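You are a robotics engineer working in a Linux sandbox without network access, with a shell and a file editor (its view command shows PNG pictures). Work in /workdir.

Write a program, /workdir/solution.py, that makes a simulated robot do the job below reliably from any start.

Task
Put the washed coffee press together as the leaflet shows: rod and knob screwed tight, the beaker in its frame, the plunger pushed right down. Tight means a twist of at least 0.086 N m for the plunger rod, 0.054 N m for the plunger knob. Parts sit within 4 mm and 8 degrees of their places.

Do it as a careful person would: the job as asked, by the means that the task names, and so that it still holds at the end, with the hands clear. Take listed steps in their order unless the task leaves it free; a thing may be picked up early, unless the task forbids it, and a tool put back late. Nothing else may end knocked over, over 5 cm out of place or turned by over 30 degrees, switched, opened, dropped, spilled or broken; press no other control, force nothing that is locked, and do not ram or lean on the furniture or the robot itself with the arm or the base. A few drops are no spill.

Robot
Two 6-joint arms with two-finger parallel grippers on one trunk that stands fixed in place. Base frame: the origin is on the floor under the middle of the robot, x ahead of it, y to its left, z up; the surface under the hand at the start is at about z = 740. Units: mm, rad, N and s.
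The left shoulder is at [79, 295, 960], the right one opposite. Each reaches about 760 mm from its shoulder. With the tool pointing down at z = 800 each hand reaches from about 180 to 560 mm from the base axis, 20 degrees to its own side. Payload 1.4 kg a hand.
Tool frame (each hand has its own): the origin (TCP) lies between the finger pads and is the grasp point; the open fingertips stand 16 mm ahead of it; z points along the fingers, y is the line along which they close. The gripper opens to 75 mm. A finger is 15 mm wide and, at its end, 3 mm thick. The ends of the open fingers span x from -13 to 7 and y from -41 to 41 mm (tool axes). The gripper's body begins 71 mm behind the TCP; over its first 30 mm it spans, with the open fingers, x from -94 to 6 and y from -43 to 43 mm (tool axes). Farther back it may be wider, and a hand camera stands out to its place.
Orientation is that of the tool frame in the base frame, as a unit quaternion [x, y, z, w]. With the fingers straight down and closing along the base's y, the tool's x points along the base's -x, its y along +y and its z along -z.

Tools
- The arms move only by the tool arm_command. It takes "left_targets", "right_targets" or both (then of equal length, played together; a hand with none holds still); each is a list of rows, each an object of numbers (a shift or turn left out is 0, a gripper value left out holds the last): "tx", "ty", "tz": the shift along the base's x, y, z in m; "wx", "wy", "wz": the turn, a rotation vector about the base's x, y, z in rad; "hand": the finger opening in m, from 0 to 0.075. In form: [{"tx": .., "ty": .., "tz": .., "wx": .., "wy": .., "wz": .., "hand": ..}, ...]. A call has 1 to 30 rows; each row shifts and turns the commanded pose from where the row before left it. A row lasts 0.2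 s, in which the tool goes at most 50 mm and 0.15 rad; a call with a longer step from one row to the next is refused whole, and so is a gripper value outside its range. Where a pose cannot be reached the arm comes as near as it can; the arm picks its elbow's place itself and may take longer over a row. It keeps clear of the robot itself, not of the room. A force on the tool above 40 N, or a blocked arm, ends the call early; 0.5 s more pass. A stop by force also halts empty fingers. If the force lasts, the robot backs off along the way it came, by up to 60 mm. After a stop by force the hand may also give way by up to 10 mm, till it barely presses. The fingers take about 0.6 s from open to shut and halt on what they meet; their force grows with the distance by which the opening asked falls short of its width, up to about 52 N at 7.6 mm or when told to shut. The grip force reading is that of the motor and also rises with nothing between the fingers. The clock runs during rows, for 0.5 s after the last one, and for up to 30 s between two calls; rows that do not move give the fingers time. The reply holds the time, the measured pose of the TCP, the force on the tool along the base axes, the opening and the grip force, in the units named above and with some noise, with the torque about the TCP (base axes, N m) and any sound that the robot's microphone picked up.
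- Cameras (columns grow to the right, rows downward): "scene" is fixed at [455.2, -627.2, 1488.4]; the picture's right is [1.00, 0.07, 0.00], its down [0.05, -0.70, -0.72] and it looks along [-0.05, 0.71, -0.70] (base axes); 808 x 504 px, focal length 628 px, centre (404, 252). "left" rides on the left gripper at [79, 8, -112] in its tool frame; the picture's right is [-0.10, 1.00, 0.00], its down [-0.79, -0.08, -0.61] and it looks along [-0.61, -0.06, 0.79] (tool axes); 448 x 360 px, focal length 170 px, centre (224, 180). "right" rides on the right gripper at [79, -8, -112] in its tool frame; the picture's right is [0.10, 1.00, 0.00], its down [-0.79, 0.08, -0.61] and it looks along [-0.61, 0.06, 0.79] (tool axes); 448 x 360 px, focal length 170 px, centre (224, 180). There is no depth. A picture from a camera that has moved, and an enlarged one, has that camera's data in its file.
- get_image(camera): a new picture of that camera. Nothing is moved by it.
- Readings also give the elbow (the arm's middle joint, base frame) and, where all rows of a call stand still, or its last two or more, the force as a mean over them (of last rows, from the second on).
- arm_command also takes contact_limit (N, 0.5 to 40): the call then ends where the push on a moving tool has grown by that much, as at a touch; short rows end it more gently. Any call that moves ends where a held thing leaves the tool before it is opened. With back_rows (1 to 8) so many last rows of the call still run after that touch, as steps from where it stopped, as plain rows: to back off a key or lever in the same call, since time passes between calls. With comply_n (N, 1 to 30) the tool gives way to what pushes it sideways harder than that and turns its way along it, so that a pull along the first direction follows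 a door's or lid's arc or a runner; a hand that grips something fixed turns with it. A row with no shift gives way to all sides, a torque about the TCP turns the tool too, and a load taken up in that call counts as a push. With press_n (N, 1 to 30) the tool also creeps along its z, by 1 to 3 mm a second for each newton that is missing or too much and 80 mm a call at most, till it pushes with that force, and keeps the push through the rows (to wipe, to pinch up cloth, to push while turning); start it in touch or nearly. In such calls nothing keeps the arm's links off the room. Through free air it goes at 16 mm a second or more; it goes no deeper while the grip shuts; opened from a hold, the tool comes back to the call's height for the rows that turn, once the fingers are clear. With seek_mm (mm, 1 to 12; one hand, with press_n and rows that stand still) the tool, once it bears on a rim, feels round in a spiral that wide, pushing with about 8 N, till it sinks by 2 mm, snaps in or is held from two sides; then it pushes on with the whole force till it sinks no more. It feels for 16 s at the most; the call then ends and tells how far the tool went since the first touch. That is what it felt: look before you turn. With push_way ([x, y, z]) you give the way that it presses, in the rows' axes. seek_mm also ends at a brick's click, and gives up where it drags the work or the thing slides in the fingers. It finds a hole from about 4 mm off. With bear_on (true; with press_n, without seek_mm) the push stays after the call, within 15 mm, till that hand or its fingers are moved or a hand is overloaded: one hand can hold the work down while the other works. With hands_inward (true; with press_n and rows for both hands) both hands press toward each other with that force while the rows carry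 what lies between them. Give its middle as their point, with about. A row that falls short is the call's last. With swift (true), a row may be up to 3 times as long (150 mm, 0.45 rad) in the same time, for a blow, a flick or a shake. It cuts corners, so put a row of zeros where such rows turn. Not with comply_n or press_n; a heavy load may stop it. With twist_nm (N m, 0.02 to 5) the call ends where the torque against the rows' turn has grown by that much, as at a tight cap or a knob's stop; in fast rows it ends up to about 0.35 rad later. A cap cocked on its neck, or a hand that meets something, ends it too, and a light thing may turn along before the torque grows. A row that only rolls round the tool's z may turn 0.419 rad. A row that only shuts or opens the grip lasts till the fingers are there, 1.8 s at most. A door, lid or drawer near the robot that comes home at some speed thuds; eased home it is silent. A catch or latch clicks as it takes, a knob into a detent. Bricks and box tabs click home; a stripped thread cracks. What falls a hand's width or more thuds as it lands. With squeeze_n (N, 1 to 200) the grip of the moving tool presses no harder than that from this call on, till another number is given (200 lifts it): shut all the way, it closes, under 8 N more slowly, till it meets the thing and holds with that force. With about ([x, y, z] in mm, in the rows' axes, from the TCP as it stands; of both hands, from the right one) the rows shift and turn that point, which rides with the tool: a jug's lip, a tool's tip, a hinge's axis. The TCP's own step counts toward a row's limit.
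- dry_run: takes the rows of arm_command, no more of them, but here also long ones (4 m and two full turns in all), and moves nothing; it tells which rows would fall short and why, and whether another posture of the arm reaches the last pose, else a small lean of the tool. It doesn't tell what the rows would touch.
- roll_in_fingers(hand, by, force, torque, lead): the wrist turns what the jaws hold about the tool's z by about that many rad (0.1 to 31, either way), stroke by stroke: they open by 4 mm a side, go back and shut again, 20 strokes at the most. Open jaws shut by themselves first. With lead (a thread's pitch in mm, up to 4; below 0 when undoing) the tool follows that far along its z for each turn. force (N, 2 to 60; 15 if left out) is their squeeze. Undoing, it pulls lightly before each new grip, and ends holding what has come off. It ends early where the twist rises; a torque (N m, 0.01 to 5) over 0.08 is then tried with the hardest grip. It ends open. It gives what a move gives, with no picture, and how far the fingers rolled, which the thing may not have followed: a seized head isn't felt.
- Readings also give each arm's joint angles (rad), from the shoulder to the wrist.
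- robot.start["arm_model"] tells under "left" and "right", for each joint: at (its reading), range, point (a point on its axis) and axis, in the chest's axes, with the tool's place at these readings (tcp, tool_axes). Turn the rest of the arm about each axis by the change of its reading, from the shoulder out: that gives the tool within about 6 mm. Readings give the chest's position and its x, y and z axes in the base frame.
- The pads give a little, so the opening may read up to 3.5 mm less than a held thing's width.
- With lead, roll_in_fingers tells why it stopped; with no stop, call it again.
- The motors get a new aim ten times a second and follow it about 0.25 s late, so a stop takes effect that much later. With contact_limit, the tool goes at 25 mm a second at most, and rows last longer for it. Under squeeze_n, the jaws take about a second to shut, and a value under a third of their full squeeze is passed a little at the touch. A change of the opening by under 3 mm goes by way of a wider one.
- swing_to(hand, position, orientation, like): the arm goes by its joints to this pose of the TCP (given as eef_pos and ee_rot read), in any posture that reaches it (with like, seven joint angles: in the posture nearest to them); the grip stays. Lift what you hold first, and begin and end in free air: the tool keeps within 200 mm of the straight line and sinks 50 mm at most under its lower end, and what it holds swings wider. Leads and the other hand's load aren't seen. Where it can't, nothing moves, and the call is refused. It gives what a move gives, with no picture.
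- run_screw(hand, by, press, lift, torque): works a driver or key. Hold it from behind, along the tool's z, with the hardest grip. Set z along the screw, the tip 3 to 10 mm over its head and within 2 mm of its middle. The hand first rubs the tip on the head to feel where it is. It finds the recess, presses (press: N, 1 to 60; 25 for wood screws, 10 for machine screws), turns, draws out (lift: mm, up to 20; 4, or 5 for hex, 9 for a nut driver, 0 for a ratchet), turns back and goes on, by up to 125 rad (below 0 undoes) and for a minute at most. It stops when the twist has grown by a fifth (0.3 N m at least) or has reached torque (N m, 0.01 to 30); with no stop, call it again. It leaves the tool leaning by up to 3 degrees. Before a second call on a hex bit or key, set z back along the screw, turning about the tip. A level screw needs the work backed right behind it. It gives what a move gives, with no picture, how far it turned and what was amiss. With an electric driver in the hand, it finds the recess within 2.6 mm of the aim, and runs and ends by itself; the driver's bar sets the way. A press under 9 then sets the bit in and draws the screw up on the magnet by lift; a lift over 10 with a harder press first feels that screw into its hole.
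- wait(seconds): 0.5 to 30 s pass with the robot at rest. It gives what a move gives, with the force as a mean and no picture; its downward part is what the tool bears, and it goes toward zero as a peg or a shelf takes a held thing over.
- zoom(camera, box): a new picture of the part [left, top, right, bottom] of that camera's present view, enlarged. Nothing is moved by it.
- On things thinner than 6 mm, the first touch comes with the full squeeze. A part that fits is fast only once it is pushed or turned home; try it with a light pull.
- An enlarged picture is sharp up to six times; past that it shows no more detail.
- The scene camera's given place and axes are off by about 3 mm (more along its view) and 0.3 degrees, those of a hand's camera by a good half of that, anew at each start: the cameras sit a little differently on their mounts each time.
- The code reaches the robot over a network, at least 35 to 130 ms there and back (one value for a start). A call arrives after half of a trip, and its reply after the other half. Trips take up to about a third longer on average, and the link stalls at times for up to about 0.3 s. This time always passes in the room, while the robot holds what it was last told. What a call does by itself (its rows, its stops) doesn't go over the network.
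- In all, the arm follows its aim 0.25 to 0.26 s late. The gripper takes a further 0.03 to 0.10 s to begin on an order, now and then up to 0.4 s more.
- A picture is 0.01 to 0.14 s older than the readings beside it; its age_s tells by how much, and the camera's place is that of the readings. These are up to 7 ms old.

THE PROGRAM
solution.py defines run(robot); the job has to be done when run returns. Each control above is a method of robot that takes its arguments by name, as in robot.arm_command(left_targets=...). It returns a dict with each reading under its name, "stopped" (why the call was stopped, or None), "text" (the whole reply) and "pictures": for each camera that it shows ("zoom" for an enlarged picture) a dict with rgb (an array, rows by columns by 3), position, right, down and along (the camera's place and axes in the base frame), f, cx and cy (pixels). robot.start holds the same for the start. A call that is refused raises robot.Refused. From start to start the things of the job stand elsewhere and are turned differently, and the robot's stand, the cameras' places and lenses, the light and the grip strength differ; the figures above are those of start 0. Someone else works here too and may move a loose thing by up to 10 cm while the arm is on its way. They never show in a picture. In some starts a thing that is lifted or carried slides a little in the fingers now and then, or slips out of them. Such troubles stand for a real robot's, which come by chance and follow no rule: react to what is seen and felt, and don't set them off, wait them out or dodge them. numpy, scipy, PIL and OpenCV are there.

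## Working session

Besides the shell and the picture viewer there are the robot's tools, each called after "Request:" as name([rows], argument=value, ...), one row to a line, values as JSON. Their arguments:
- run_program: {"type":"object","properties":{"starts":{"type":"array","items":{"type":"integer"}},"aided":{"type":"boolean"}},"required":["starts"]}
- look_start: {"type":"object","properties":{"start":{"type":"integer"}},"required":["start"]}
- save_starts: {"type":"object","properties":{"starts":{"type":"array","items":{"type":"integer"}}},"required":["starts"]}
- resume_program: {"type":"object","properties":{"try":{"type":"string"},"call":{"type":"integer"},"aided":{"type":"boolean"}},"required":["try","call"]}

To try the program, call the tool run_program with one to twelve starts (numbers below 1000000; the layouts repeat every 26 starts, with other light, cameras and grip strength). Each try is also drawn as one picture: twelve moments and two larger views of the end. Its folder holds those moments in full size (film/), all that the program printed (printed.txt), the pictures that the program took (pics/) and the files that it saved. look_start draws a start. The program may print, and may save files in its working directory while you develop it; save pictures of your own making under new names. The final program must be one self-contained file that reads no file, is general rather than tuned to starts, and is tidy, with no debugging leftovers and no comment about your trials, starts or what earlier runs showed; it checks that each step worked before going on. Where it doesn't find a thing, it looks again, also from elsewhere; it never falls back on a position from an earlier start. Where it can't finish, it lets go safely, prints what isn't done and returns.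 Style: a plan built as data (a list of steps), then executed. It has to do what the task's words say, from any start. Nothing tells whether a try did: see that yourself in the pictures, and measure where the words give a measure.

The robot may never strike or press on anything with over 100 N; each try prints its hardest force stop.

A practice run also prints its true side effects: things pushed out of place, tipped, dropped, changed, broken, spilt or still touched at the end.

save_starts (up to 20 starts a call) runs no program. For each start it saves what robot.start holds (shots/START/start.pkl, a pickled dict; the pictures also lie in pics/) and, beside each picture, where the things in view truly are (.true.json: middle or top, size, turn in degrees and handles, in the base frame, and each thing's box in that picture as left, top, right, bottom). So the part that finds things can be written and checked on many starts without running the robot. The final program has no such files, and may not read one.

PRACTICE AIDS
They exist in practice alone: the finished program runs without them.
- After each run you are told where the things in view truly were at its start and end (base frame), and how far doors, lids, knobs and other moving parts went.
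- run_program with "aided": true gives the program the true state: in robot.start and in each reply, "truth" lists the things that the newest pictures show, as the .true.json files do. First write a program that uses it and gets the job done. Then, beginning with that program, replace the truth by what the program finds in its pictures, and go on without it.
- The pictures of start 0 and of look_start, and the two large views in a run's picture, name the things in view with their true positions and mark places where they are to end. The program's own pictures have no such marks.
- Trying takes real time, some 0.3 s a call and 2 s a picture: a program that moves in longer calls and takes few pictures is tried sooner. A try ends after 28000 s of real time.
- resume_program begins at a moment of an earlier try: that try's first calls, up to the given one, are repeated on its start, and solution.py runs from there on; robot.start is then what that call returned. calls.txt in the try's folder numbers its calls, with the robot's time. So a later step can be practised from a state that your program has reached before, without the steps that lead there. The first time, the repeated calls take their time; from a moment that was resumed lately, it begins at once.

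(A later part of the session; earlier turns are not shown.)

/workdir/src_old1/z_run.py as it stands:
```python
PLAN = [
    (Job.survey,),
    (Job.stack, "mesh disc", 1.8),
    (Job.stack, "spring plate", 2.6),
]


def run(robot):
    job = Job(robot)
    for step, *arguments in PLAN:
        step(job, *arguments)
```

View /workdir/tmp/a.png

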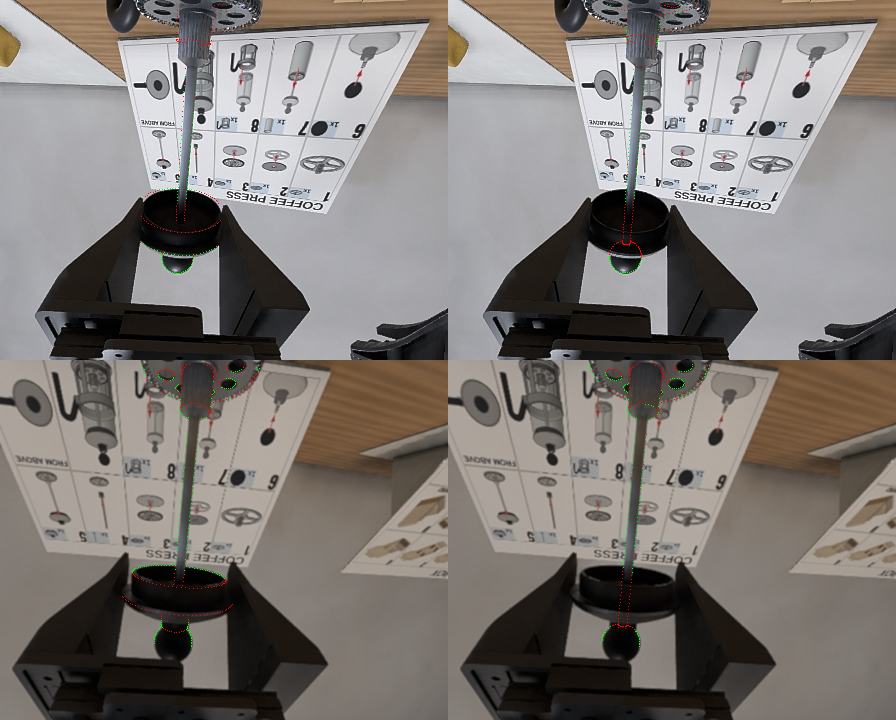

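```bash
cd /workdir; wc -l src/*.py; cat src/h_job.py
```

```text
   140 src/a_geometry.py
    92 src/b_shapes.py
   206 src/c_vision.py
   148 src/d_belief.py
   269 src/e_arm.py
   219 src/f_scene.py
   222 src/g_plan.py
   621 src/h_job.py
    36 src/z_run.py
  1953 total
# ---------------------------------------------------------------- handling the parts

@dataclass
class Grip:
    """How a part is held: at which height and how far ahead of the TCP, how wide it is at most there, how hard.

    The hand leans by one of the tilts, and comes and goes the way (up, back). The part can slide down between the
    fingers by slack and still be held.
    """
    height: float
    ahead: float
    width: float
    force: float = 48.0
    opening: float = OPEN
    tilts: tuple = (0.26, 0.4, 0.55, 0.7, 0.1)
    way: tuple = (1, 0)
    slack: float = 0.0

    def clear(self, distance):
        return distance * np.array(self.way)


@dataclass
class Fitting:
    """How a part goes onto another; heights are on the axis of that other one.

    The part's entry, a height on its own axis, is lined up with the mouth within tolerance and dipped in.
    The hand then slides it further or screws it down, bearing on it with push, and its foot ends at seat.
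    The fingers' squeeze limits the twist on a thread. The cameras take in span round the mouth.
    """
    part: str
    onto: str
    mouth: float
    seat: float
    dip: float
    tolerance: float
    entry: float = 0.0
    slide: float = 0.0
    push: float = 0.0
    squeeze: float = 200.0
    span: float = 45.0


GRIPS = {
    "cross plate": Grip(12.5, 10, 8, opening=34),
    "mesh disc": Grip(0.5, 9, 60.4),
    "spring plate": Grip(1.5, 9, 59.4),
    "rod": Grip(128, 2, 6, 200, opening=30),
    "lid": Grip(32, 9, 19.3, opening=44, tilts=(0.4, 0.55, 0.26, 0.7)),
    "knob": Grip(12.5, 8, 26.6, opening=52),
    "plunger": Grip(160.5, 5, 26.6, 200, opening=52, tilts=(0.55, 0.7, 0.4, 0.9, 1.1, 1.25)),
    "beaker": Grip(74, 9, 65.8, tilts=(1.22, 1.18, 1.26), way=(0, 1), slack=40),
    "hanging plunger": Grip(122, 9, 71, way=(0, 1), slack=15),
}
# Where a hand goes to look over the table: x, y towards its own side, z, heading and tilt.
SURVEY = ((310, 140, 1010, -0.2, 0.3), (340, 200, 1010, -0.3, 0.75), (480, 130, 1080, -0.4, 0.6),
          (320, 260, 1000, 0.2, 0.45), (330, 60, 980, -0.5, 0.6), (480, 300, 1080, 0, 0.6),
          (400, 230, 980, -0.7, 0.5), (260, 200, 980, -0.5, 0.1))


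class Job(Planner):
    """The steps of the job."""

    def __init__(self, robot):
        super().__init__(robot)
        self.mishaps, self.strokes = (Trouble, robot.Refused, np.linalg.LinAlgError), {}
        self.plunger_parts, self.plunger_in = {}, False

    def seek(self, things, enough, roam):
        """Looks over the table from one place after another till all the things have been seen well enough.

        At first they are sought within roam of where they were, then everywhere. Once the survey is over, a thing
        that shows plainly at its old place outweighs any single match elsewhere.
        """
        holder = self.things["frame"]
        for round_, (x, y, z, yaw, tilt) in enumerate(SURVEY):
            for arm in self.arms:
                if arm.held or all(thing.merit > enough for thing in things) and holder.handle is not None:
                    continue
                self.retire(arm.other)
                self.travel(arm, pointing([x, y * arm.outward, z], yaw * arm.outward, tilt))
                for box in TILES:
                    view = self.snap(arm, box)
                    for thing in self.standing():
                        plain = self.track(arm, view, thing) > 0.8 * thing.shape.quality
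                        thing.merit += 1.1 * (plain and len(self.fixtures) > 0)
                    self.spot(arm, view, [thing for thing in things if thing.merit > enough], 70)
                    doubtful = [thing for thing in things if thing.merit <= enough]
                    self.spot(arm, view, doubtful, roam if round_ < 3 else np.inf)
                    view.pose = arm.eye
                    self.note_wood(view)
                    if holder.known and holder.handle is None:
                        self.find_handle(view)
        missing = [thing.name for thing in things if not thing.known]
        if missing:
            raise Trouble("could not find the " + ", the ".join(missing))

    def pair(self, fit):
        return self.things[fit.part], self.things[fit.onto]

    # ---- taking and leaving

    @staticmethod
    def lies_flat(thing):
        """Whether a thing lies so low that only the very fingertips can take it."""
        return GRIPS[thing.name].height < 5 and thing.foot[2] < TABLE + 13

    def grasp(self, thing, foot, tilt):
        """A tool pose that holds the thing, were its foot there; it is still to be turned about the upright."""
        grip = GRIPS[thing.name]
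        if self.lies_flat(thing):
            return pointing(foot, 0, tilt) @ frame(-FINGERTIP)
        return pointing(foot + Z * grip.height, 0, tilt) @ frame(-Z * grip.ahead)

    @staticmethod
    def headings(thing):
        """The headings at which the fingers close level across a disc that lies aslant; none if any will do."""
        if GRIPS[thing.name].height > 5 or norm(thing.axis[:2]) < 0.06:
            return []
        return np.arctan2(*thing.axis[1::-1]) + np.add.outer([0, np.pi], [-0.3, 0, 0.3]).ravel()

    def delivery(self, arm, thing, tool, goal, near, slide):
        """The best turn, as (cost, pose), of a tool pose that holds a thing at the goal, slides it and leaves it."""
        grip = GRIPS[thing.name]
        gap = self.gauge(arm, grip.width + 10, [thing, *near], (thing, inv(tool) @ frame(goal)), alone=True)
        return self.stance(arm, tool, goal, gap, [(30 + grip.slack, 0), (-slide, 0), grip.clear(45) - [slide, 0]])

    def choose_grasp(self, thing, goal, near, slide):
        """The arm and tool pose that best take the thing, and then can put its foot at the goal."""
        grip, best = GRIPS[thing.name], (np.inf, None, None)
        for arm, (rank, tilt) in product(self.arms, enumerate(grip.tilts)):
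            if arm.held or 0.3 * rank > best[0]:
                continue
            gap = self.gauge(arm, grip.opening, [thing, thing.base or thing], alone=True)
            tool = self.grasp(thing, thing.foot, tilt)
            cost, pose = self.stance(arm, tool, thing.foot, gap, [(30, 0), grip.clear(55)], self.headings(thing))
            if cost + 0.3 * rank < best[0]:
                cost += 0.3 * rank + self.delivery(arm, thing, self.grasp(thing, goal, tilt), goal, near, slide)[0]
                best = min(best, (cost, arm, pose), key=lambda choice: choice[0])
        if best[1] is None:
            raise Trouble(f"no way to take the {thing.name}")
        return best[1:]

    def relocate(self, arm, thing):
        """Searches, from where an arm is, for a thing that is not where it was."""
        thing.merit = 0.0
        self.belief.loosen(thing.index, spread(4, 0, 0))
        self.belief.loosen(arm.play, 2 * PLAY)
        view = self.snap(arm, [74, 0, 374, 241])
        if not (self.track(arm, view, thing) or self.spot(arm, view, [thing], 130)):
            raise Trouble(f"the {thing.name} is not where it was")

    def pick(self, thing, goal, near=(), slide=0.0):
        """Takes a thing up so that it can be brought to the goal; gives the arm that holds it."""
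        grip = GRIPS[thing.name]
        for _ in range(4):
            if thing.holder:
                break
            arm, pose = self.choose_grasp(thing, goal, near, slide)
            offset = inv(frame(thing.foot)) @ pose
            self.retire(arm.other)
            self.travel(arm, lifted(pose, *grip.clear(55)))
            arm.grip(grip.opening)
            if not self.look(arm, thing)[0] or norm(difference(frame(thing.foot) @ offset, pose)) > 20:
                self.relocate(arm, thing)
                continue
            arm.glide(lifted(frame(thing.foot) @ offset, *grip.clear(12 + 20 * grip.way[1])))
            if self.look(arm, thing)[0]:
                self.close_on(arm, thing, frame(thing.foot) @ offset)
            if not thing.holder:
                arm.send([arm.rest()])
                arm.grip(grip.opening)
                arm.glide(lifted(frame(thing.foot) @ offset, *grip.clear(55)))
        if not thing.holder:
            raise Trouble(f"could not take the {thing.name}")
        return thing.holder

    def close_on(self, arm, thing, pose):
        """Goes to a tool pose, shuts the fingers on a thing and lifts it, if they hold it."""
        grip = GRIPS[thing.name]
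        arm.reach(lifted(pose, 7 * self.lies_flat(thing)))
        if self.lies_flat(thing):
            arm.glide(lifted(pose, -3), 1.5, 5, touch=True)
            if arm.tool[2, 3] > pose[2, 3] + 5:
                return
        arm.grip(0, grip.force)
        if self.between(arm, thing):
            local, thing.origin = inv(arm.tool) @ thing.pose, thing.foot
            local[1, 3] -= apply(local, Z * grip.height)[1]
            thing.put(local, [1.5, 0.8, 1.5, 0.02, 0.05, 0.02], arm)
            arm.held = thing
            arm.glide(lifted(arm.tool, 30), 6)
            self.check_hold(arm)

    @staticmethod
    def between(arm, thing):
        """Whether the fingers stand as wide as the thing."""
        return -4.8 < arm.opening - GRIPS[thing.name].width < 0

    def check_hold(self, arm):
        if not self.between(arm, arm.held):
            raise Trouble(f"the {arm.held.name} is out of the hand")

    def release(self, arm):
        arm.send([arm.rest()])
        arm.grip(min(GRIPS[arm.held.name].width + 18, OPEN))
        arm.held.rest, arm.held.fallen, arm.held = 0.0, False, None

    @staticmethod
    def upright(arm):
        """The tool pose that stands an arm's load upright on its foot."""
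        return spun(arm.tool, arm.held.foot, lean_between(arm.held.axis, Z))

    def carry(self, arm, goal, near=(), slide=0.0):
        """Brings an arm's load, upright, to a little above the place where its foot is to be."""
        thing = arm.held
        self.retire(arm.other)
        tool = frame(goal - thing.foot) @ self.upright(arm)
        pose = self.delivery(arm, thing, tool, goal, near, slide)[1]
        if pose is None:
            raise Trouble(f"no way to bring the {thing.name} to its place")
        self.travel(arm, lifted(pose, 30 + GRIPS[thing.name].slack))

    def lower(self, arm, place, push=0.0):
        """Takes an arm's load down, upright, till its foot is at a place."""
        arm.glide(frame(place - arm.held.foot) @ self.upright(arm), 5, push, touch=True)

    def set_down(self, arm, place, slide=0.0):
        """Stands an arm's load at a place; the hand goes on down by slide before it lets go."""
        thing = arm.held
        self.carry(arm, place, slide=slide)
        self.look(arm, thing)
        self.lower(arm, place - Z * (2 + slide))
        place = thing.foot
        self.release(arm)
        thing.stand(place, 2, thing)
        arm.glide(lifted(arm.tool, *GRIPS[thing.name].clear(45)))
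        if not self.look(arm, thing)[0]:
            raise Trouble(f"the {thing.name} does not stand where it was put")

    # ---- putting one part on another

    def watch(self, arm, target, fit, covered=False):
        """Measures an arm's load and its target with both cameras; a covered target need not show."""
        thing, eyes = arm.held, (arm.other, arm)
        for span in (fit.span, 200, 200):
            seen = np.any([self.look(eye, target, thing, near=target.point(fit.mouth), span=span) for eye in eyes], 0)
            self.check_hold(arm)
            if seen[1] and (seen[0] or covered):
                return
            self.belief.loosen(target.index, spread(3, 0, 0) * ~seen[0])
            self.belief.loosen(thing.index, spread(3, 3, 0.1) * ~seen[1])
        raise Trouble(f"lost sight of the {(target if seen[1] else thing).name}")

    def align(self, arm, target, fit, aside, hover=10.5):
        """Holds the load so that the shoulder alone can take its entry to the mouth; gives how far it is above."""
        thing = arm.held
        for round_ in range(12):
            self.watch(arm, target, fit)
            point, goal = thing.point(fit.entry), target.point(fit.mouth) + aside
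            way, lean = arm.posture.jacobian(point)[:3, 1], lean_between(thing.axis, target.axis)
            above = (point - goal)[2]
            miss = norm(point - goal - way * above / way[2])
            if norm(lean) > 0.04 or miss > 4 + round_ or abs(above - hover) > 6:
                arm.glide(frame(goal + way * hover / way[2] - point) @ spun(arm.tool, point, lean), 6)
            elif miss > fit.tolerance:
                arm.trim(point, goal, way, fit.tolerance / 2)
            else:
                return above
        raise Trouble(f"could not line the {thing.name} up")

    def entered(self, arm, target, fit):
        """Whether the entry of an arm's load is seen to be dipped into the target's mouth."""
        thing = arm.held
        self.belief.loosen(target.index, spread(2, 0, 0))
        self.belief.loosen(thing.index, [0.5, 0.2, 0.5, 0.01, 0.03, 0.01])
        self.watch(arm, target, fit, covered=True)
        offset = thing.point(fit.entry) - target.point(fit.mouth)
        inside = offset[2] < -0.6 * fit.dip and norm(offset[:2]) < 28 and thing.axis[2] > 0.985
        if inside:
            target.stand(thing.point(fit.entry), 1.5, thing)
        return inside

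    def post(self, watcher, target, height, across=None):
        """Brings a camera to where it sees a target's axis about a height."""
        around = 8 * np.array([0 * X, X, -X, Y, -Y])
        points = np.vstack([target.point(height + up) + around for up in (-8, 0, 10, 25)])
        self.travel(watcher, self.lookout(watcher, points, [target], across))

    def present(self, thing, target, fit):
        """Holds a thing over its target, with the other hand's camera looking on; gives the arm that holds it."""
        arm = self.pick(thing, target.point(fit.mouth - fit.entry), [target], fit.slide)
        watcher = arm.other
        self.carry(arm, target.point(fit.mouth - fit.entry), [target], fit.slide)
        self.look(arm, thing, target)
        self.post(watcher, target, fit.mouth, target.foot - arm.eye[:3, 3])
        self.orient(watcher, target)
        if GRIPS[thing.name].slack:
            self.look(watcher, thing)
        return arm

    def dip(self, arm, target, fit, aside=0.0):
        """Lines an arm's load up and dips its entry into the target's mouth, or a little aside of that."""
        descent = self.align(arm, target, fit, aside) + fit.dip + 3
        arm.descend(arm.held.point(fit.entry), descent)

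    def insert(self, fit):
        """Takes a part and dips it onto or into its target till it is seen to be in; gives the arm that holds it.

        Later tries also wiggle it, and shift the aim along the watching camera's sight, where that is least sure.
< truncated lines 322-341 >
...       self.lower(arm, base.point(end), force)
            base.stand(thing.foot, 2, thing)
            home = force >= fit.push and (thing.foot - base.foot)[2] < end + (3 if fit.push else 8)
            if home or not self.between(arm, thing):
                break

    def leave(self, arm, base, level):
        """Lets a part go on its base and draws the hand off."""
        thing = arm.held
        self.release(arm)
        thing.mount(base, level, 2)
        arm.glide(lifted(arm.tool, *GRIPS[thing.name].clear(max(45, base.point(base.height + 35)[2] - arm.tool[2, 3]))))

    def measure(self, eyes, thing, doubt):
        """Measures the level at which a thing sits on its base; tells whether it was seen."""
        base = thing.base
        base.stand(base.foot, 2, base)
        thing.mount(base, thing.level, doubt)
        seen = np.any([self.look(eye, base, thing, near=thing.foot, span=2.5 * base.height) for eye in eyes], 0)[1]
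        thing.level = (thing.foot - base.foot)[2]
        return seen

    def confirm(self, fit, leeway=2.5):
        """Makes sure, if need be from other places, that a part is down at its seat, and adds it to its base."""
        thing, base = self.pair(fit)
        for watcher in (None, *self.arms):
            if watcher:
                base.stand(base.foot, 4, base)
                self.retire(watcher.other)
                self.post(watcher, base, fit.seat + thing.height / 2)
            thing.level = fit.seat
            eyes = [eye for eye in self.arms if norm(eye.eye[:3, 3] - thing.point(thing.height)) < 400]
            if eyes and self.measure(eyes, thing, leeway) and thing.level < fit.seat + leeway:
                return thing.merge(fit.seat)
        raise Trouble(f"the {thing.name} is not seen to be down on the {base.name}")

    @staticmethod
    def stroke(arm, path, push):
        """Turns through true joint angles, pushing down harder towards the end; gives the twist there."""
        arm.send(arm.leads(path, np.interp(np.arange(len(path))[::-1], [3, 7], [push, 7])), swift=True)
        twist = arm.twist
        arm.send([arm.rest()])
        return twist

    def hangs(self, arm, base, level):
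        """Whether a base is seen to hang from an arm's load, whose foot is at that level on it."""
        thing, place = arm.held, base.foot
        for doubt in (1, 2.5):
            deviation = spread(doubt + 0.015 * level, 1.5, 0.02 * doubt)
            base.put(thing.pose @ frame(-Z * level), deviation, like=thing.jacobian())
            view = self.snap(arm, self.window(arm, [base], 3))
            self.track(arm, view, thing)
            if self.track(arm, view, base, 0.34 if "lid" in base.parts else 0.26):
                return True
        base.stand(place, 6)
        return False

    def carry_hanging(self, arm, base, level):
        """Brings a base that hangs from an arm's load to a little above a free place."""
        thing, own, place = arm.held, arm.held.parts, self.free_place(base)
        thing.parts, base.known = {**own, **{name: foot - level for name, foot in base.parts.items()}}, False
        try:
            self.carry(arm, place + Z * level)
        finally:
            thing.parts = own

    def choose_winding(self, thing, base):
        """The arm and tool pose that turn a thing on its base with the longest strokes."""
        best = 0.0, None, None
        for tilt, arm in product((0.26, 0.4, 0.55, 0.7), self.arms):
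            gap = self.gauge(arm, GRIPS[thing.name].width + 18, [thing, base], alone=True)
            pose = self.stance(arm, self.grasp(thing, thing.foot, tilt), thing.foot, gap, [(45, 0)])[1]
            if pose is not None:
                angle = np.ptp(self.sweep(arm, pose, thing.foot, gap, arm.swing(pose, thing.foot)))
                at_hand = norm(arm.tool[:3, 3] - pose[:3, 3]) < 80
                best = max(best, (angle - tilt + 0.3 * at_hand, arm, pose), key=lambda way: way[0])
        if best[1] is None:
            raise Trouble(f"no way to turn the {thing.name}")
        return best[1:]

    # ---- the steps; each can be taken up again after a mishap

    def survey(self):
        """Finds all the parts; their places tell where the drying board lies and the leaflet leans behind them."""
        self.seek(list(self.things.values()), 1.4, np.inf)
        mesh, rod = (self.things[name].foot for name in ("mesh disc", "rod"))
        self.fixtures = [(*place[:2], 62, TABLE + 8) for place in np.linspace(mesh, rod, 7)]
        self.fixtures += [(*self.things[name].foot[:2], 26, TABLE + 18) for name in ("mesh disc", "spring plate")]
        rear = unit((rod - mesh)[:2])
        last = max((thing.foot[:2] for thing in self.standing()), key=rear.dot)
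        self.fixtures += [(*(last + rear * (2000 + back)), 2000, TABLE + top)
                          for back, top in ((80, 90), (130, 180), (180, 270))]

    def make_room(self, name, reach):
        """Stands a part where both hands can work on it, unless it is within reach of the nearer shoulder."""
        thing = self.things[name]
        place, distance = self.free_place(thing), min(norm((thing.foot - arm.base)[:2]) for arm in self.arms)
        if thing.holder or distance > reach and (thing.fallen or norm(place - thing.foot) > 1):
            self.set_down(self.pick(thing, place), place)

    def stack(self, fit):
        """Puts a part onto or into another, takes it down as far as the hand can go, and lets it settle."""
        thing, base = self.pair(fit)
        if not thing.holder and norm((thing.foot - base.foot)[:2]) < 5:
            thing.mount(base, fit.seat, 2)
        if not thing.base:
            arm = self.insert(fit)
            if fit.slide:
                self.slide(arm, base, fit)
                if (thing.point(fit.entry) - base.foot)[2] > fit.mouth - 20:
                    raise Trouble(f"the {thing.name} sticks at the mouth of the {base.name}")
            self.leave(arm, base, fit.seat)
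        self.confirm(fit)

    def start_thread(self, fit):
        """Sets a part on its thread, turns it back and then forward, tries it with a light pull, and lets it go."""
        (thing, base), level = self.pair(fit), fit.mouth - fit.dip
        if thing.base:
            return
        arm = thing.holder
        if arm and self.hangs(arm, base, level):
            self.carry_hanging(arm, base, level)
        else:
            arm = self.present(thing, base, fit)
            self.dip(arm, base, fit)
            self.retire(arm.other)
            tool, centre, gap = self.upright(arm), thing.foot, self.gauge(arm, arm.opening + 18, [thing, base])
            first, last = self.sweep(arm, tool, centre, gap, arm.swing(tool, centre))
            last = np.clip(first - 1.2, last, arm.swing(tool, centre))
            arm.follow(arm.arc(tool, centre, min(first, last + 1.6)), 3, touch=True)
            self.stroke(arm, arm.arc(tool, centre, last), 7)
            arm.glide(lifted(arm.tool, 25), 6)
            if not self.hangs(arm, base, level):
                raise Trouble(f"the {thing.name} has not caught the thread")
        self.lower(arm, np.r_[thing.foot[:2], TABLE + level - 2])
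        base.stand(thing.foot, 3, thing)
        self.leave(arm, base, level)

    def tighten(self, fit, tight, slips=np.inf):
        """Screws a part down, stroke by stroke, till it is at its seat and the twist has grown well beyond tight.

        A part that a later step will tighten further is left when the fingers have slipped on it so many times there.
        """
        (thing, base), grip, strokes = self.pair(fit), GRIPS[fit.part], self.strokes.setdefault(fit.part, [])
        thing.mount(base, thing.level, 1.5)
        arm, pose = self.choose_winding(thing, base)
        offset, middle = inv(frame(thing.foot)) @ pose, arm.swing(pose, thing.foot)
        self.retire(arm.other)
        self.travel(arm, lifted(pose, 40))
        arm.grip(grip.width + 18)
        if not self.measure([arm], thing, 1.5):
            raise Trouble(f"the {thing.name} is not seen on its thread")
        arm.glide(frame(thing.foot) @ offset)
        while len(strokes) < 60:
            gap = self.gauge(arm, arm.opening, [thing, base])
            first, last = self.sweep(arm, frame(thing.foot) @ offset, thing.foot, gap, middle)
            arm.follow(arm.arc(frame(thing.foot) @ offset, thing.foot, first), swift=True)
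            if not (self.measure([arm], thing, 1) or self.measure([arm], thing, 2)):
                raise Trouble(f"the {thing.name} is not seen on its thread")
            pose = arm.swung(frame(thing.foot) @ offset, thing.foot, first)
            if norm(difference(pose, arm.tool)[:3]) > 2.5:
                arm.reach(pose, 2.5)
            arm.grip(0, fit.squeeze)
            if not self.between(arm, thing):
                raise Trouble(f"the fingers missed the {thing.name}")
            path = arm.arc(arm.tool, thing.point(grip.height), last)
            strokes.append((thing.level, self.stroke(arm, path, fit.push)))
            arm.grip(grip.width + 18)
            levels, twists = np.transpose(strokes)
            rises = np.sort(twists[levels < fit.seat + 1.5] - np.median(twists[:6]))
            if len(rises) > slips or len(rises) > 1 and rises[-2:].mean() > 1.25 * tight:
                arm.follow(arm.arc(frame(thing.foot) @ offset, thing.foot, middle), swift=True)
                arm.glide(lifted(arm.tool, 40))
                return self.confirm(fit)
        raise Trouble(f"the {thing.name} does not get tight")

    def sink_plunger(self, fit):
        """Puts the plunger into the beaker and pushes it to the bottom; the lid stays behind on the rim."""
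        plunger, beaker = self.pair(fit)
        plunger.name = "plunger"
        if not plunger.base:
            self.insert(fit)
            self.plunger_parts = plunger.parts
            plunger.base, plunger.parts = beaker, {name: plunger.parts[name] for name in ("rod", "knob")}
            beaker.parts["lid"] = fit.mouth - 12.5
        elif not plunger.holder:
            plunger.mount(beaker, plunger.level, 3)
            self.pick(plunger, beaker.point(fit.seat), [beaker])
        arm = plunger.holder
        self.slide(arm, beaker, fit)
        self.leave(arm, beaker, fit.seat)
        self.confirm(fit)
        self.plunger_in = True

    def seat_beaker(self, fit, plunger_fit):
        """Stands the beaker in its frame; a plunger that has come out of it on the way is first put back."""
        if not self.plunger_in:
            self.sink_plunger(plunger_fit)
        self.stack(fit)

    def withdraw(self):
        """Takes both hands clear of the work."""
        for arm in sorted(self.arms, key=lambda arm: -arm.tool[2, 3]):
            self.retire(arm)

    # ---- when a step goes wrong

    def lose_beaker(self, arm):
        """Notes that the beaker has slid from under the lid, by which the fingers are left holding the plunger."""
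        beaker, plunger, grip = arm.held, self.things["cross plate"], GRIPS["hanging plunger"]
        plunger.name, plunger.base, plunger.parts = "hanging plunger", None, self.plunger_parts
        plunger.put(inv(arm.tool) @ frame(apply(arm.tool, Z * grip.ahead) - Z * grip.height), spread(4, 4, 0.1), arm)
        arm.held, self.plunger_in, beaker.parts, beaker.fallen = plunger, False, {"beaker": 0.0}, True
        beaker.stand(beaker.origin, 30)

    def get_clear(self, arm):
        """Finds out what a hand still holds, and lifts it off the work."""
        arm.send([arm.rest()] * 3)
        thing = arm.held
        if thing and arm.opening < GRIPS[thing.name].width / 2:
            arm.held, thing.rest, thing.fallen, thing.merit = None, thing.shape.rest / 3, True, 0.0
            thing.stand(thing.foot, 30)
        if not arm.held:
            arm.grip(min(arm.opening + 18, OPEN))
        for _ in range(3):
            if arm.held or self.gauge(arm, arm.opening)(arm.true_angles) < 40:
                arm.glide(lifted(arm.tool, 14), 6, touch=True)
        if arm.held and self.plunger_in and not any(self.look(arm, thing)[0] for _ in range(2)):
            self.lose_beaker(arm)

    def recover(self):
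        """Takes both hands clear, and looks for what has been lost, or else for everything."""
        for arm in self.arms:
            with suppress(*self.mishaps):
                self.get_clear(arm)
        for thing in self.standing():
            if thing.base and thing.fallen:
                thing.base = None
                thing.stand(thing.foot, 30)
            elif thing.base:
                thing.merge(thing.level)
        if self.fixtures:
            loose = [thing for thing in self.things.values() if not thing.holder and not thing.base]
            lost = [thing for thing in loose if not thing.merit] or loose
            for thing in loose:
                thing.merit *= thing not in lost
                self.belief.loosen(thing.index, spread(5, 0, 0))
            self.seek(lost, 0.6, 130)

    def put_back(self, again):
        """Puts down what has slid in the fingers, or may have slid far, so that it can be gripped anew.

        A knob shows no turn in the fingers, so it is put down when a step goes wrong again and nothing hangs from it.
        """
        knob_too = again and all(thing.merit for thing in self.standing())
        for arm in self.arms:
            name = arm.held and arm.held.name
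            if name == "beaker":
                self.set_down(arm, arm.held.origin)
            elif name == "hanging plunger":
                self.set_down(arm, self.free_place(arm.held), 45)
            elif (name == "plunger" and not arm.held.base or name == "knob" and knob_too
                  or name and not self.between(arm, arm.held)):
                self.set_down(arm, self.free_place(arm.held))

    def attempt(self, step, arguments):
        """Does a step, anew if it goes wrong; gives what was wrong the last time if it never works."""
        for number in range(6):
            try:
                return step(self, *arguments)
            except self.mishaps as mishap:
                reason = str(mishap)
            with suppress(*self.mishaps):
                self.recover()
            with suppress(*self.mishaps):
                self.put_back(again=number % 2)
        return reason

    def give_up(self):
        """Puts down what the hands hold, where there is room or where it was or right below, and takes them clear."""
        for arm, back in product(self.arms, (False, True)):
            with suppress(*self.mishaps):
                if arm.held:
                    self.set_down(arm, arm.held.origin if back else self.free_place(arm.held))
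        for arm in self.arms:
            with suppress(*self.mishaps):
                if arm.held:
                    self.lower(arm, np.r_[arm.held.foot[:2], TABLE])
                    self.release(arm)
        with suppress(*self.mishaps):
            self.withdraw()
```

```bash
cd /workdir; cat src/z_run.py; cat src/f_scene.py
```

```text
# ---------------------------------------------------------------- the plan

MESH = Fitting("mesh disc", "cross plate", mouth=18, seat=2.1, dip=6, tolerance=0.5)
SPRING = Fitting("spring plate", "cross plate", mouth=18, seat=3.2, dip=6, tolerance=0.5)
ROD = Fitting("rod", "cross plate", mouth=18, seat=7, dip=5, tolerance=0.45, push=15)
LID = Fitting("lid", "cross plate", mouth=155, seat=12, dip=10, tolerance=0.5, entry=20, slide=88, span=200)
KNOB = Fitting("knob", "cross plate", mouth=155, seat=148, dip=2.5, tolerance=0.45, push=21, squeeze=35, span=70)
PLUNGER = Fitting("cross plate", "beaker", mouth=118.5, seat=3, dip=7, tolerance=0.6, entry=2.5, slide=112.5, push=10)
BEAKER = Fitting("beaker", "frame", mouth=73, seat=5.5, dip=8, tolerance=0.6, slide=65, push=3)

PLAN = [
    ("find the parts", Job.survey),
    ("stand the cross plate within reach of both hands", Job.make_room, "cross plate", 0),
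    ("lay the mesh disc on the cross plate", Job.stack, MESH),
    ("lay the spring plate on the mesh disc", Job.stack, SPRING),
    ("set the rod on its thread", Job.start_thread, ROD),
    ("screw the rod tight", Job.tighten, ROD, 0.086, 7),
    ("slide the lid onto the rod", Job.stack, LID),
    ("set the knob on its thread", Job.start_thread, KNOB),
    ("screw the knob tight, and by it the rod once more", Job.tighten, KNOB, 0.086),
    ("bring the beaker nearer if it stands far off", Job.make_room, "beaker", 560),
    ("push the plunger right down in the beaker", Job.sink_plunger, PLUNGER),
    ("stand the beaker in its frame", Job.seat_beaker, BEAKER, PLUNGER),
    ("take the hands clear", Job.withdraw),
]


def run(robot):
    job = Job(robot)
    for number, (_, step, *arguments) in enumerate(PLAN):
        reason = job.attempt(step, arguments)
        if reason:
            job.give_up()
            print(f"Stopped: {reason}. Not done: " + "; ".join(label for label, *_ in PLAN[number:]) + ".")
            return
    print("The coffee press is put together.")
# ---------------------------------------------------------------- keeping track of the things

# The halves of a hand camera's picture that look past the fingers, the course (out, up) of the frame's handle,
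# the corners of the area to search, and a grid on the table's plane.
TILES = ([20, 0, 244, 180], [204, 0, 428, 180])
HANDLE = ((48, 88), (56, 97), (66, 98), (73, 88), (75, 72), (75, 56))
REGION = np.array([[200, -480], [740, 480]])
CELLS = np.moveaxis(np.mgrid[140:740:6, -480:480:6, TABLE:TABLE + 1][..., 0], 0, -1)


class Scene:
    """Both arms, the things on the table, and the ways of looking at them."""

    def __init__(self, robot):
        self.robot, self.belief = robot, Belief()
        self.arms = [Arm(robot, side, self.belief) for side in ("left", "right")]
        self.arms[1].other, self.arms[0].other = self.arms
        self.things = {name: Thing(self.belief, name) for name in SHAPES}
        self.fixtures, self.wood = [], np.zeros(CELLS.shape[:2])

    def standing(self, but=()):
        return [thing for thing in self.things.values() if thing.known and not thing.holder and thing not in but]

    def snap(self, arm, box):
        picture = self.robot.zoom(camera=arm.side, box=[float(edge) for edge in box])["pictures"]["zoom"]
        return View(picture, arm.eye, arm.tone)

    def cover(self, thing):
        """A function that tells which points the hands or the other things hide from an eye."""
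        hands = [(arm.opening, inv(arm.tool)) for arm in self.arms]
        others = [([(a, b, foot + low, foot + high) for shape, foot in other.stack for a, b, low, high in shape.solids],
                   inv(other.pose)) for other in self.things.values() if other.known and other is not thing]

        def hidden(points, eye):
            masks = [hidden_by_hand(opening, apply(back, points), apply(back, eye)) for opening, back in hands]
            masks += [hidden_by_solids(solids, apply(back, points), apply(back, eye), 0.4) for solids, back in others]
            return np.any(masks, 0)
        return hidden

    def doubt(self, arm, thing):
        """The covariance of a thing's pose against an arm's camera, and its deviation across the view."""
        jacobian = thing.jacobian() - arm.jacobian(thing.foot, of_camera=True)
        covariance = jacobian @ self.belief.covariance @ jacobian.T
        middle = thing.point(thing.height / 2)
        ray = unit(middle - arm.eye[:3, 3])
        across = (np.eye(3) - np.outer(ray, ray)) @ np.c_[np.eye(3), np.cross(np.eye(3), middle - thing.foot).T]
        return covariance, np.sqrt(np.linalg.eigvalsh(across @ covariance @ across.T).max())

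    def accept(self, arm, eye, thing, fit, limit=4.5):
        """Takes a fit, made from the camera pose eye, into the belief unless it is too far from what is expected."""
        middle = np.average(fit.points, axis=0, weights=fit.weights)
        ray, lean = middle - eye[:3, 3], 0.006 + 0.8 / max(np.ptp(fit.points @ fit.pose[:3, 2]), 25)
        flaws = np.c_[0.008 * np.r_[ray, 0, 0, 0], np.eye(6, 3) * (0.08 + 0.0004 * norm(ray)),
                      lean * np.r_[np.cross(np.eye(3), fit.pose[:3, 3] - middle).T, np.eye(3)],
                      np.r_[0, 0, 0, fit.pose[:3, 2]]]
        into = np.kron(np.eye(2), eye[:3, :3].T)
        noise, seen = into @ (fit.covariance + flaws @ flaws.T) @ into.T, inv(eye) @ fit.pose

        def model():
            jacobian = thing.jacobian() - arm.jacobian(thing.foot, of_camera=True)
            return difference(seen, inv(arm.eye) @ thing.pose), np.kron(np.eye(2), arm.eye[:3, :3].T) @ jacobian

        if self.belief.surprise(model, noise) > limit:
            return False
        self.belief.update(model, noise)
        return True

    def track(self, arm, view, thing, least=0.32):
        """Measures a thing near its expected pose; gives the share of its outline that shows, or 0 if under least."""
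        view.pose = arm.eye
        covariance, across = self.doubt(arm, thing)
        covariance = 4 * covariance + np.diag(spread(0.5, 0.5, 0.005) ** 2)
        hidden = self.cover(thing)
        fits = [view.fit(thing.stack, thing.pose, covariance, np.clip(2.5 * across, 0.8, 3), hidden)]
        if across > 1.5 or not fits[0] or fits[0].quality < 0.5:
            fits += [view.fit(thing.stack, frame(shift) @ thing.pose, covariance, 1.4, hidden)
                     for shift in view.shifts(thing.stack, thing.pose, across + 1, hidden, 2)]
        fits = sorted(filter(None, fits), key=lambda fit: -fit.quality)
        enough = max(np.interp(across, [3, 8], [least, least + 0.18]), 0.8 * fits[0].quality if fits else 0)
        accepted = (fit.quality for fit in fits if fit.quality > enough and self.accept(arm, view.pose, thing, fit))
        return next(accepted, 0)

    def refit(self, arm, view, thing):
        """Searches a view for the other hand's load, which may have slid and turned; a ball shows no turn."""
        tool, hidden = thing.holder.tool, self.cover(thing)
        tilts = [0.0] if thing.shape.ball else np.linspace(-0.24, 0.24, 7)
        poses = [frame(-Z * drop) @ spun(thing.pose, tool[:3, 3], tool[:3, 1] * tilt)
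                 for drop, tilt in product(np.arange(0, thing.height / 4, 14), tilts)]
        fits = [view.fit(thing.stack, frame(shift) @ pose, np.diag(spread(6, 6, 0.05) ** 2), 2, hidden)
                for pose in poses for shift in view.shifts(thing.stack, pose, 5, hidden, 1)]
        fit = max(filter(None, fits), key=lambda fit: fit.quality, default=None)
        if not fit or fit.quality < (0.62 if thing.name == "beaker" else 0.75) * thing.shape.quality:
            return False
        self.belief.loosen(thing.index, difference(inv(tool) @ fit.pose, thing.local) * [1, 0, 1, 0, 1, 0])
        return self.accept(arm, view.pose, thing, fit)

    def search(self, view, thing, roam):
        """Likely poses of a standing thing in a view, within roam of its place, as (merit, fit)."""
        low, high = REGION
        if thing.known:
            low, high = np.maximum(low, thing.foot[:2] - roam), np.minimum(high, thing.foot[:2] + roam)
        hidden, prior = self.cover(thing), np.diag(spread(20, 20, 0.12 if thing.fallen else 0.03) ** 2)
        shape, rise = thing.face
        for likeness, place in view.candidates(shape, TABLE + thing.rest + rise, low, high, 3):
            place = place - Z * rise
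            ray = place + Z * thing.height / 2 - view.eye
            fits = [view.fit(thing.stack, frame(place + ray * depth), prior, 3.5, hidden) for depth in (0, -0.06, 0.06)]
            fit = max(filter(None, fits), key=lambda fit: fit.quality, default=None)
            if fit and fit.quality > 0.38:
                yield min(likeness, 1) * min(fit.quality / thing.shape.quality, 1.05), fit

    def spot(self, arm, view, things, roam=np.inf):
        """Searches a view for things, the best matches first, and gives those that it found.

        Each sighting adds to a thing's merit; a match elsewhere counts only if it has more merit than that.
        """
        view.pose, found = arm.eye, []
        finds = [(merit - 0.2 * (thing.name == "beaker"), merit, thing, fit)
                 for thing in things for merit, fit in self.search(view, thing, roam) if merit > 0.68]
        for _, merit, thing, fit in sorted(finds, key=lambda find: -find[0]):
            place = apply(arm.eye @ inv(view.pose), fit.pose[:3, 3])
            rivals = [other for other in self.standing([thing]) if self.clash(thing, other, place, view.eye)]
            if thing in found or any(other in found or other.merit > merit for other in rivals):
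                continue
            if thing.known and self.accept(arm, view.pose, thing, fit):
                thing.merit += merit
            elif merit > thing.merit and self.adopt(arm, view.pose, thing, fit, place):
                thing.merit = merit
            else:
                continue
            found.append(thing)
            for other in () if thing.fallen else rivals:
                other.known, other.merit = False, 0.0
        return found

    @staticmethod
    def clash(thing, other, place, eye):
        """Whether a thing seen at a place rules the other out; a fallen thing may lie partly on another."""
        if thing.fallen or other.fallen:
            return norm(np.cross(other.foot - place, unit(place - eye))) < 12
        return norm((other.foot - place)[:2]) < 0.8 * (other.shape.radius + thing.shape.radius)

    def adopt(self, arm, eye, thing, fit, place):
        """Takes a fit as a thing's new place, if the thing can stand there at the size that it shows."""
        before = self.belief.mean.copy(), self.belief.covariance.copy(), thing.axes, thing.known
        thing.stand(place, 60)
        if self.accept(arm, eye, thing, fit):
            thing.handle = None
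            return True
        self.belief.mean, self.belief.covariance, thing.axes, thing.known = before
        return False

    def find_handle(self, view):
        """Finds which way the frame's black handle points, if the view shows it."""
        holder = self.things["frame"]
        angles = np.linspace(0, 2 * np.pi, 120, endpoint=False)
        headings = np.c_[np.cos(angles), np.sin(angles), 0 * angles]
        points = holder.foot + np.array([headings * out + Z * up for out, up in HANDLE]).transpose(1, 0, 2)
        seen = ~self.cover(holder)(points.reshape(-1, 3), view.eye).reshape(points.shape[:2])
        score = (view.sample(view.dark, view.project(points)) * seen).mean(1)
        score = (score + np.roll(score, 1) + np.roll(score, -1)) / 3
        if score.max() > 0.6:
            holder.handle = headings[score.argmax()]

    def lid_drop(self, arm):
        """How far under its place the lid's black underside shows, from below, to the hand that holds the beaker."""
        view, drops = self.snap(arm, self.window(arm, [arm.held], 3)), np.arange(0, 80, 2)
        points = [[arm.held.point(133 - drop) + arm.tool[:3, 1] * aside for aside in (-20, -15, -10, 10, 15, 20)]
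                  for drop in drops]
        bright = np.clip(np.median(view.sample(view.colour[..., 0], view.project(points)), 1), 0, 1)
        bands = np.convolve(bright + drops / 200, np.ones(18), "valid")
        return drops[bands.argmin()]

    def note_wood(self, view):
        """Lets a view vote for the cells of the table's plane that it shows as wood, and against the others."""
        pixels = view.project(CELLS)
        self.wood += (view.sample(view.inside, pixels) > 0.99) * np.where(view.sample(view.cool, pixels) < 0.07, 1, -3)

    def table(self):
        """The outline of as much of the table as has been seen."""
        return cv2.convexHull(np.float32(CELLS[cv2.erode(np.uint8(self.wood > 0), np.ones((3, 3))) > 0, :2]))

    def window(self, arm, things, margin, near=None, span=45):
        """The part of an arm's picture that shows the things, or what of them is within span of the point near."""
        back, low, high = inv(arm.eye), [], []
        for thing in things:
            balls = thing.balls(thing.pose)
            if near is not None:
                distance = norm(balls[:, :3] - near, axis=1)
                balls = balls[distance < max(span, distance.min() + 28)]
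            local = apply(back, balls[:, :3])
            depth = np.maximum(local[:, 2:], 20)
            pixels = arm.size / 2 + arm.focal * local[:, :2] / depth
            room = arm.focal * (balls[:, 3:] + margin + 2 * self.doubt(arm, thing)[1]) / depth * 1.2
            low.append((pixels - room).min(0))
            high.append((pixels + room).max(0))
        low, high = np.clip(np.min(low, 0), 0, arm.size), np.clip(np.max(high, 0), 0, arm.size)
        half = arm.size / 2 * np.clip(((high - low) / arm.size).max(), 1 / 6, 1)
        centre = np.clip((low + high) / 2, half, arm.size - half)
        return np.r_[centre - half, centre + half]

    def look(self, arm, *things, **part):
        """Measures things in one enlarged picture; tells for each whether it was seen."""
        view = self.snap(arm, self.window(arm, things, 3, **part))

        def search(thing):
            if thing.holder:
                return thing.holder is not arm and self.refit(arm, view, thing)
            return self.doubt(arm, thing)[1] > 2 and bool(self.spot(arm, view, [thing], 25))
        return [self.track(arm, view, thing) or search(thing) for thing in things]

    def orient(self, arm, target):
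        """Lets a camera that has just come measure the whole of a target and the things round it."""
        around = [thing for thing in self.standing() if norm(thing.foot - target.foot) < 170]
        view = self.snap(arm, self.window(arm, around if self.doubt(arm, target)[1] > 3 else [target], 0))
        for thing in sorted(around, key=lambda thing: -thing.shape.quality):
            self.track(arm, view, thing)
```

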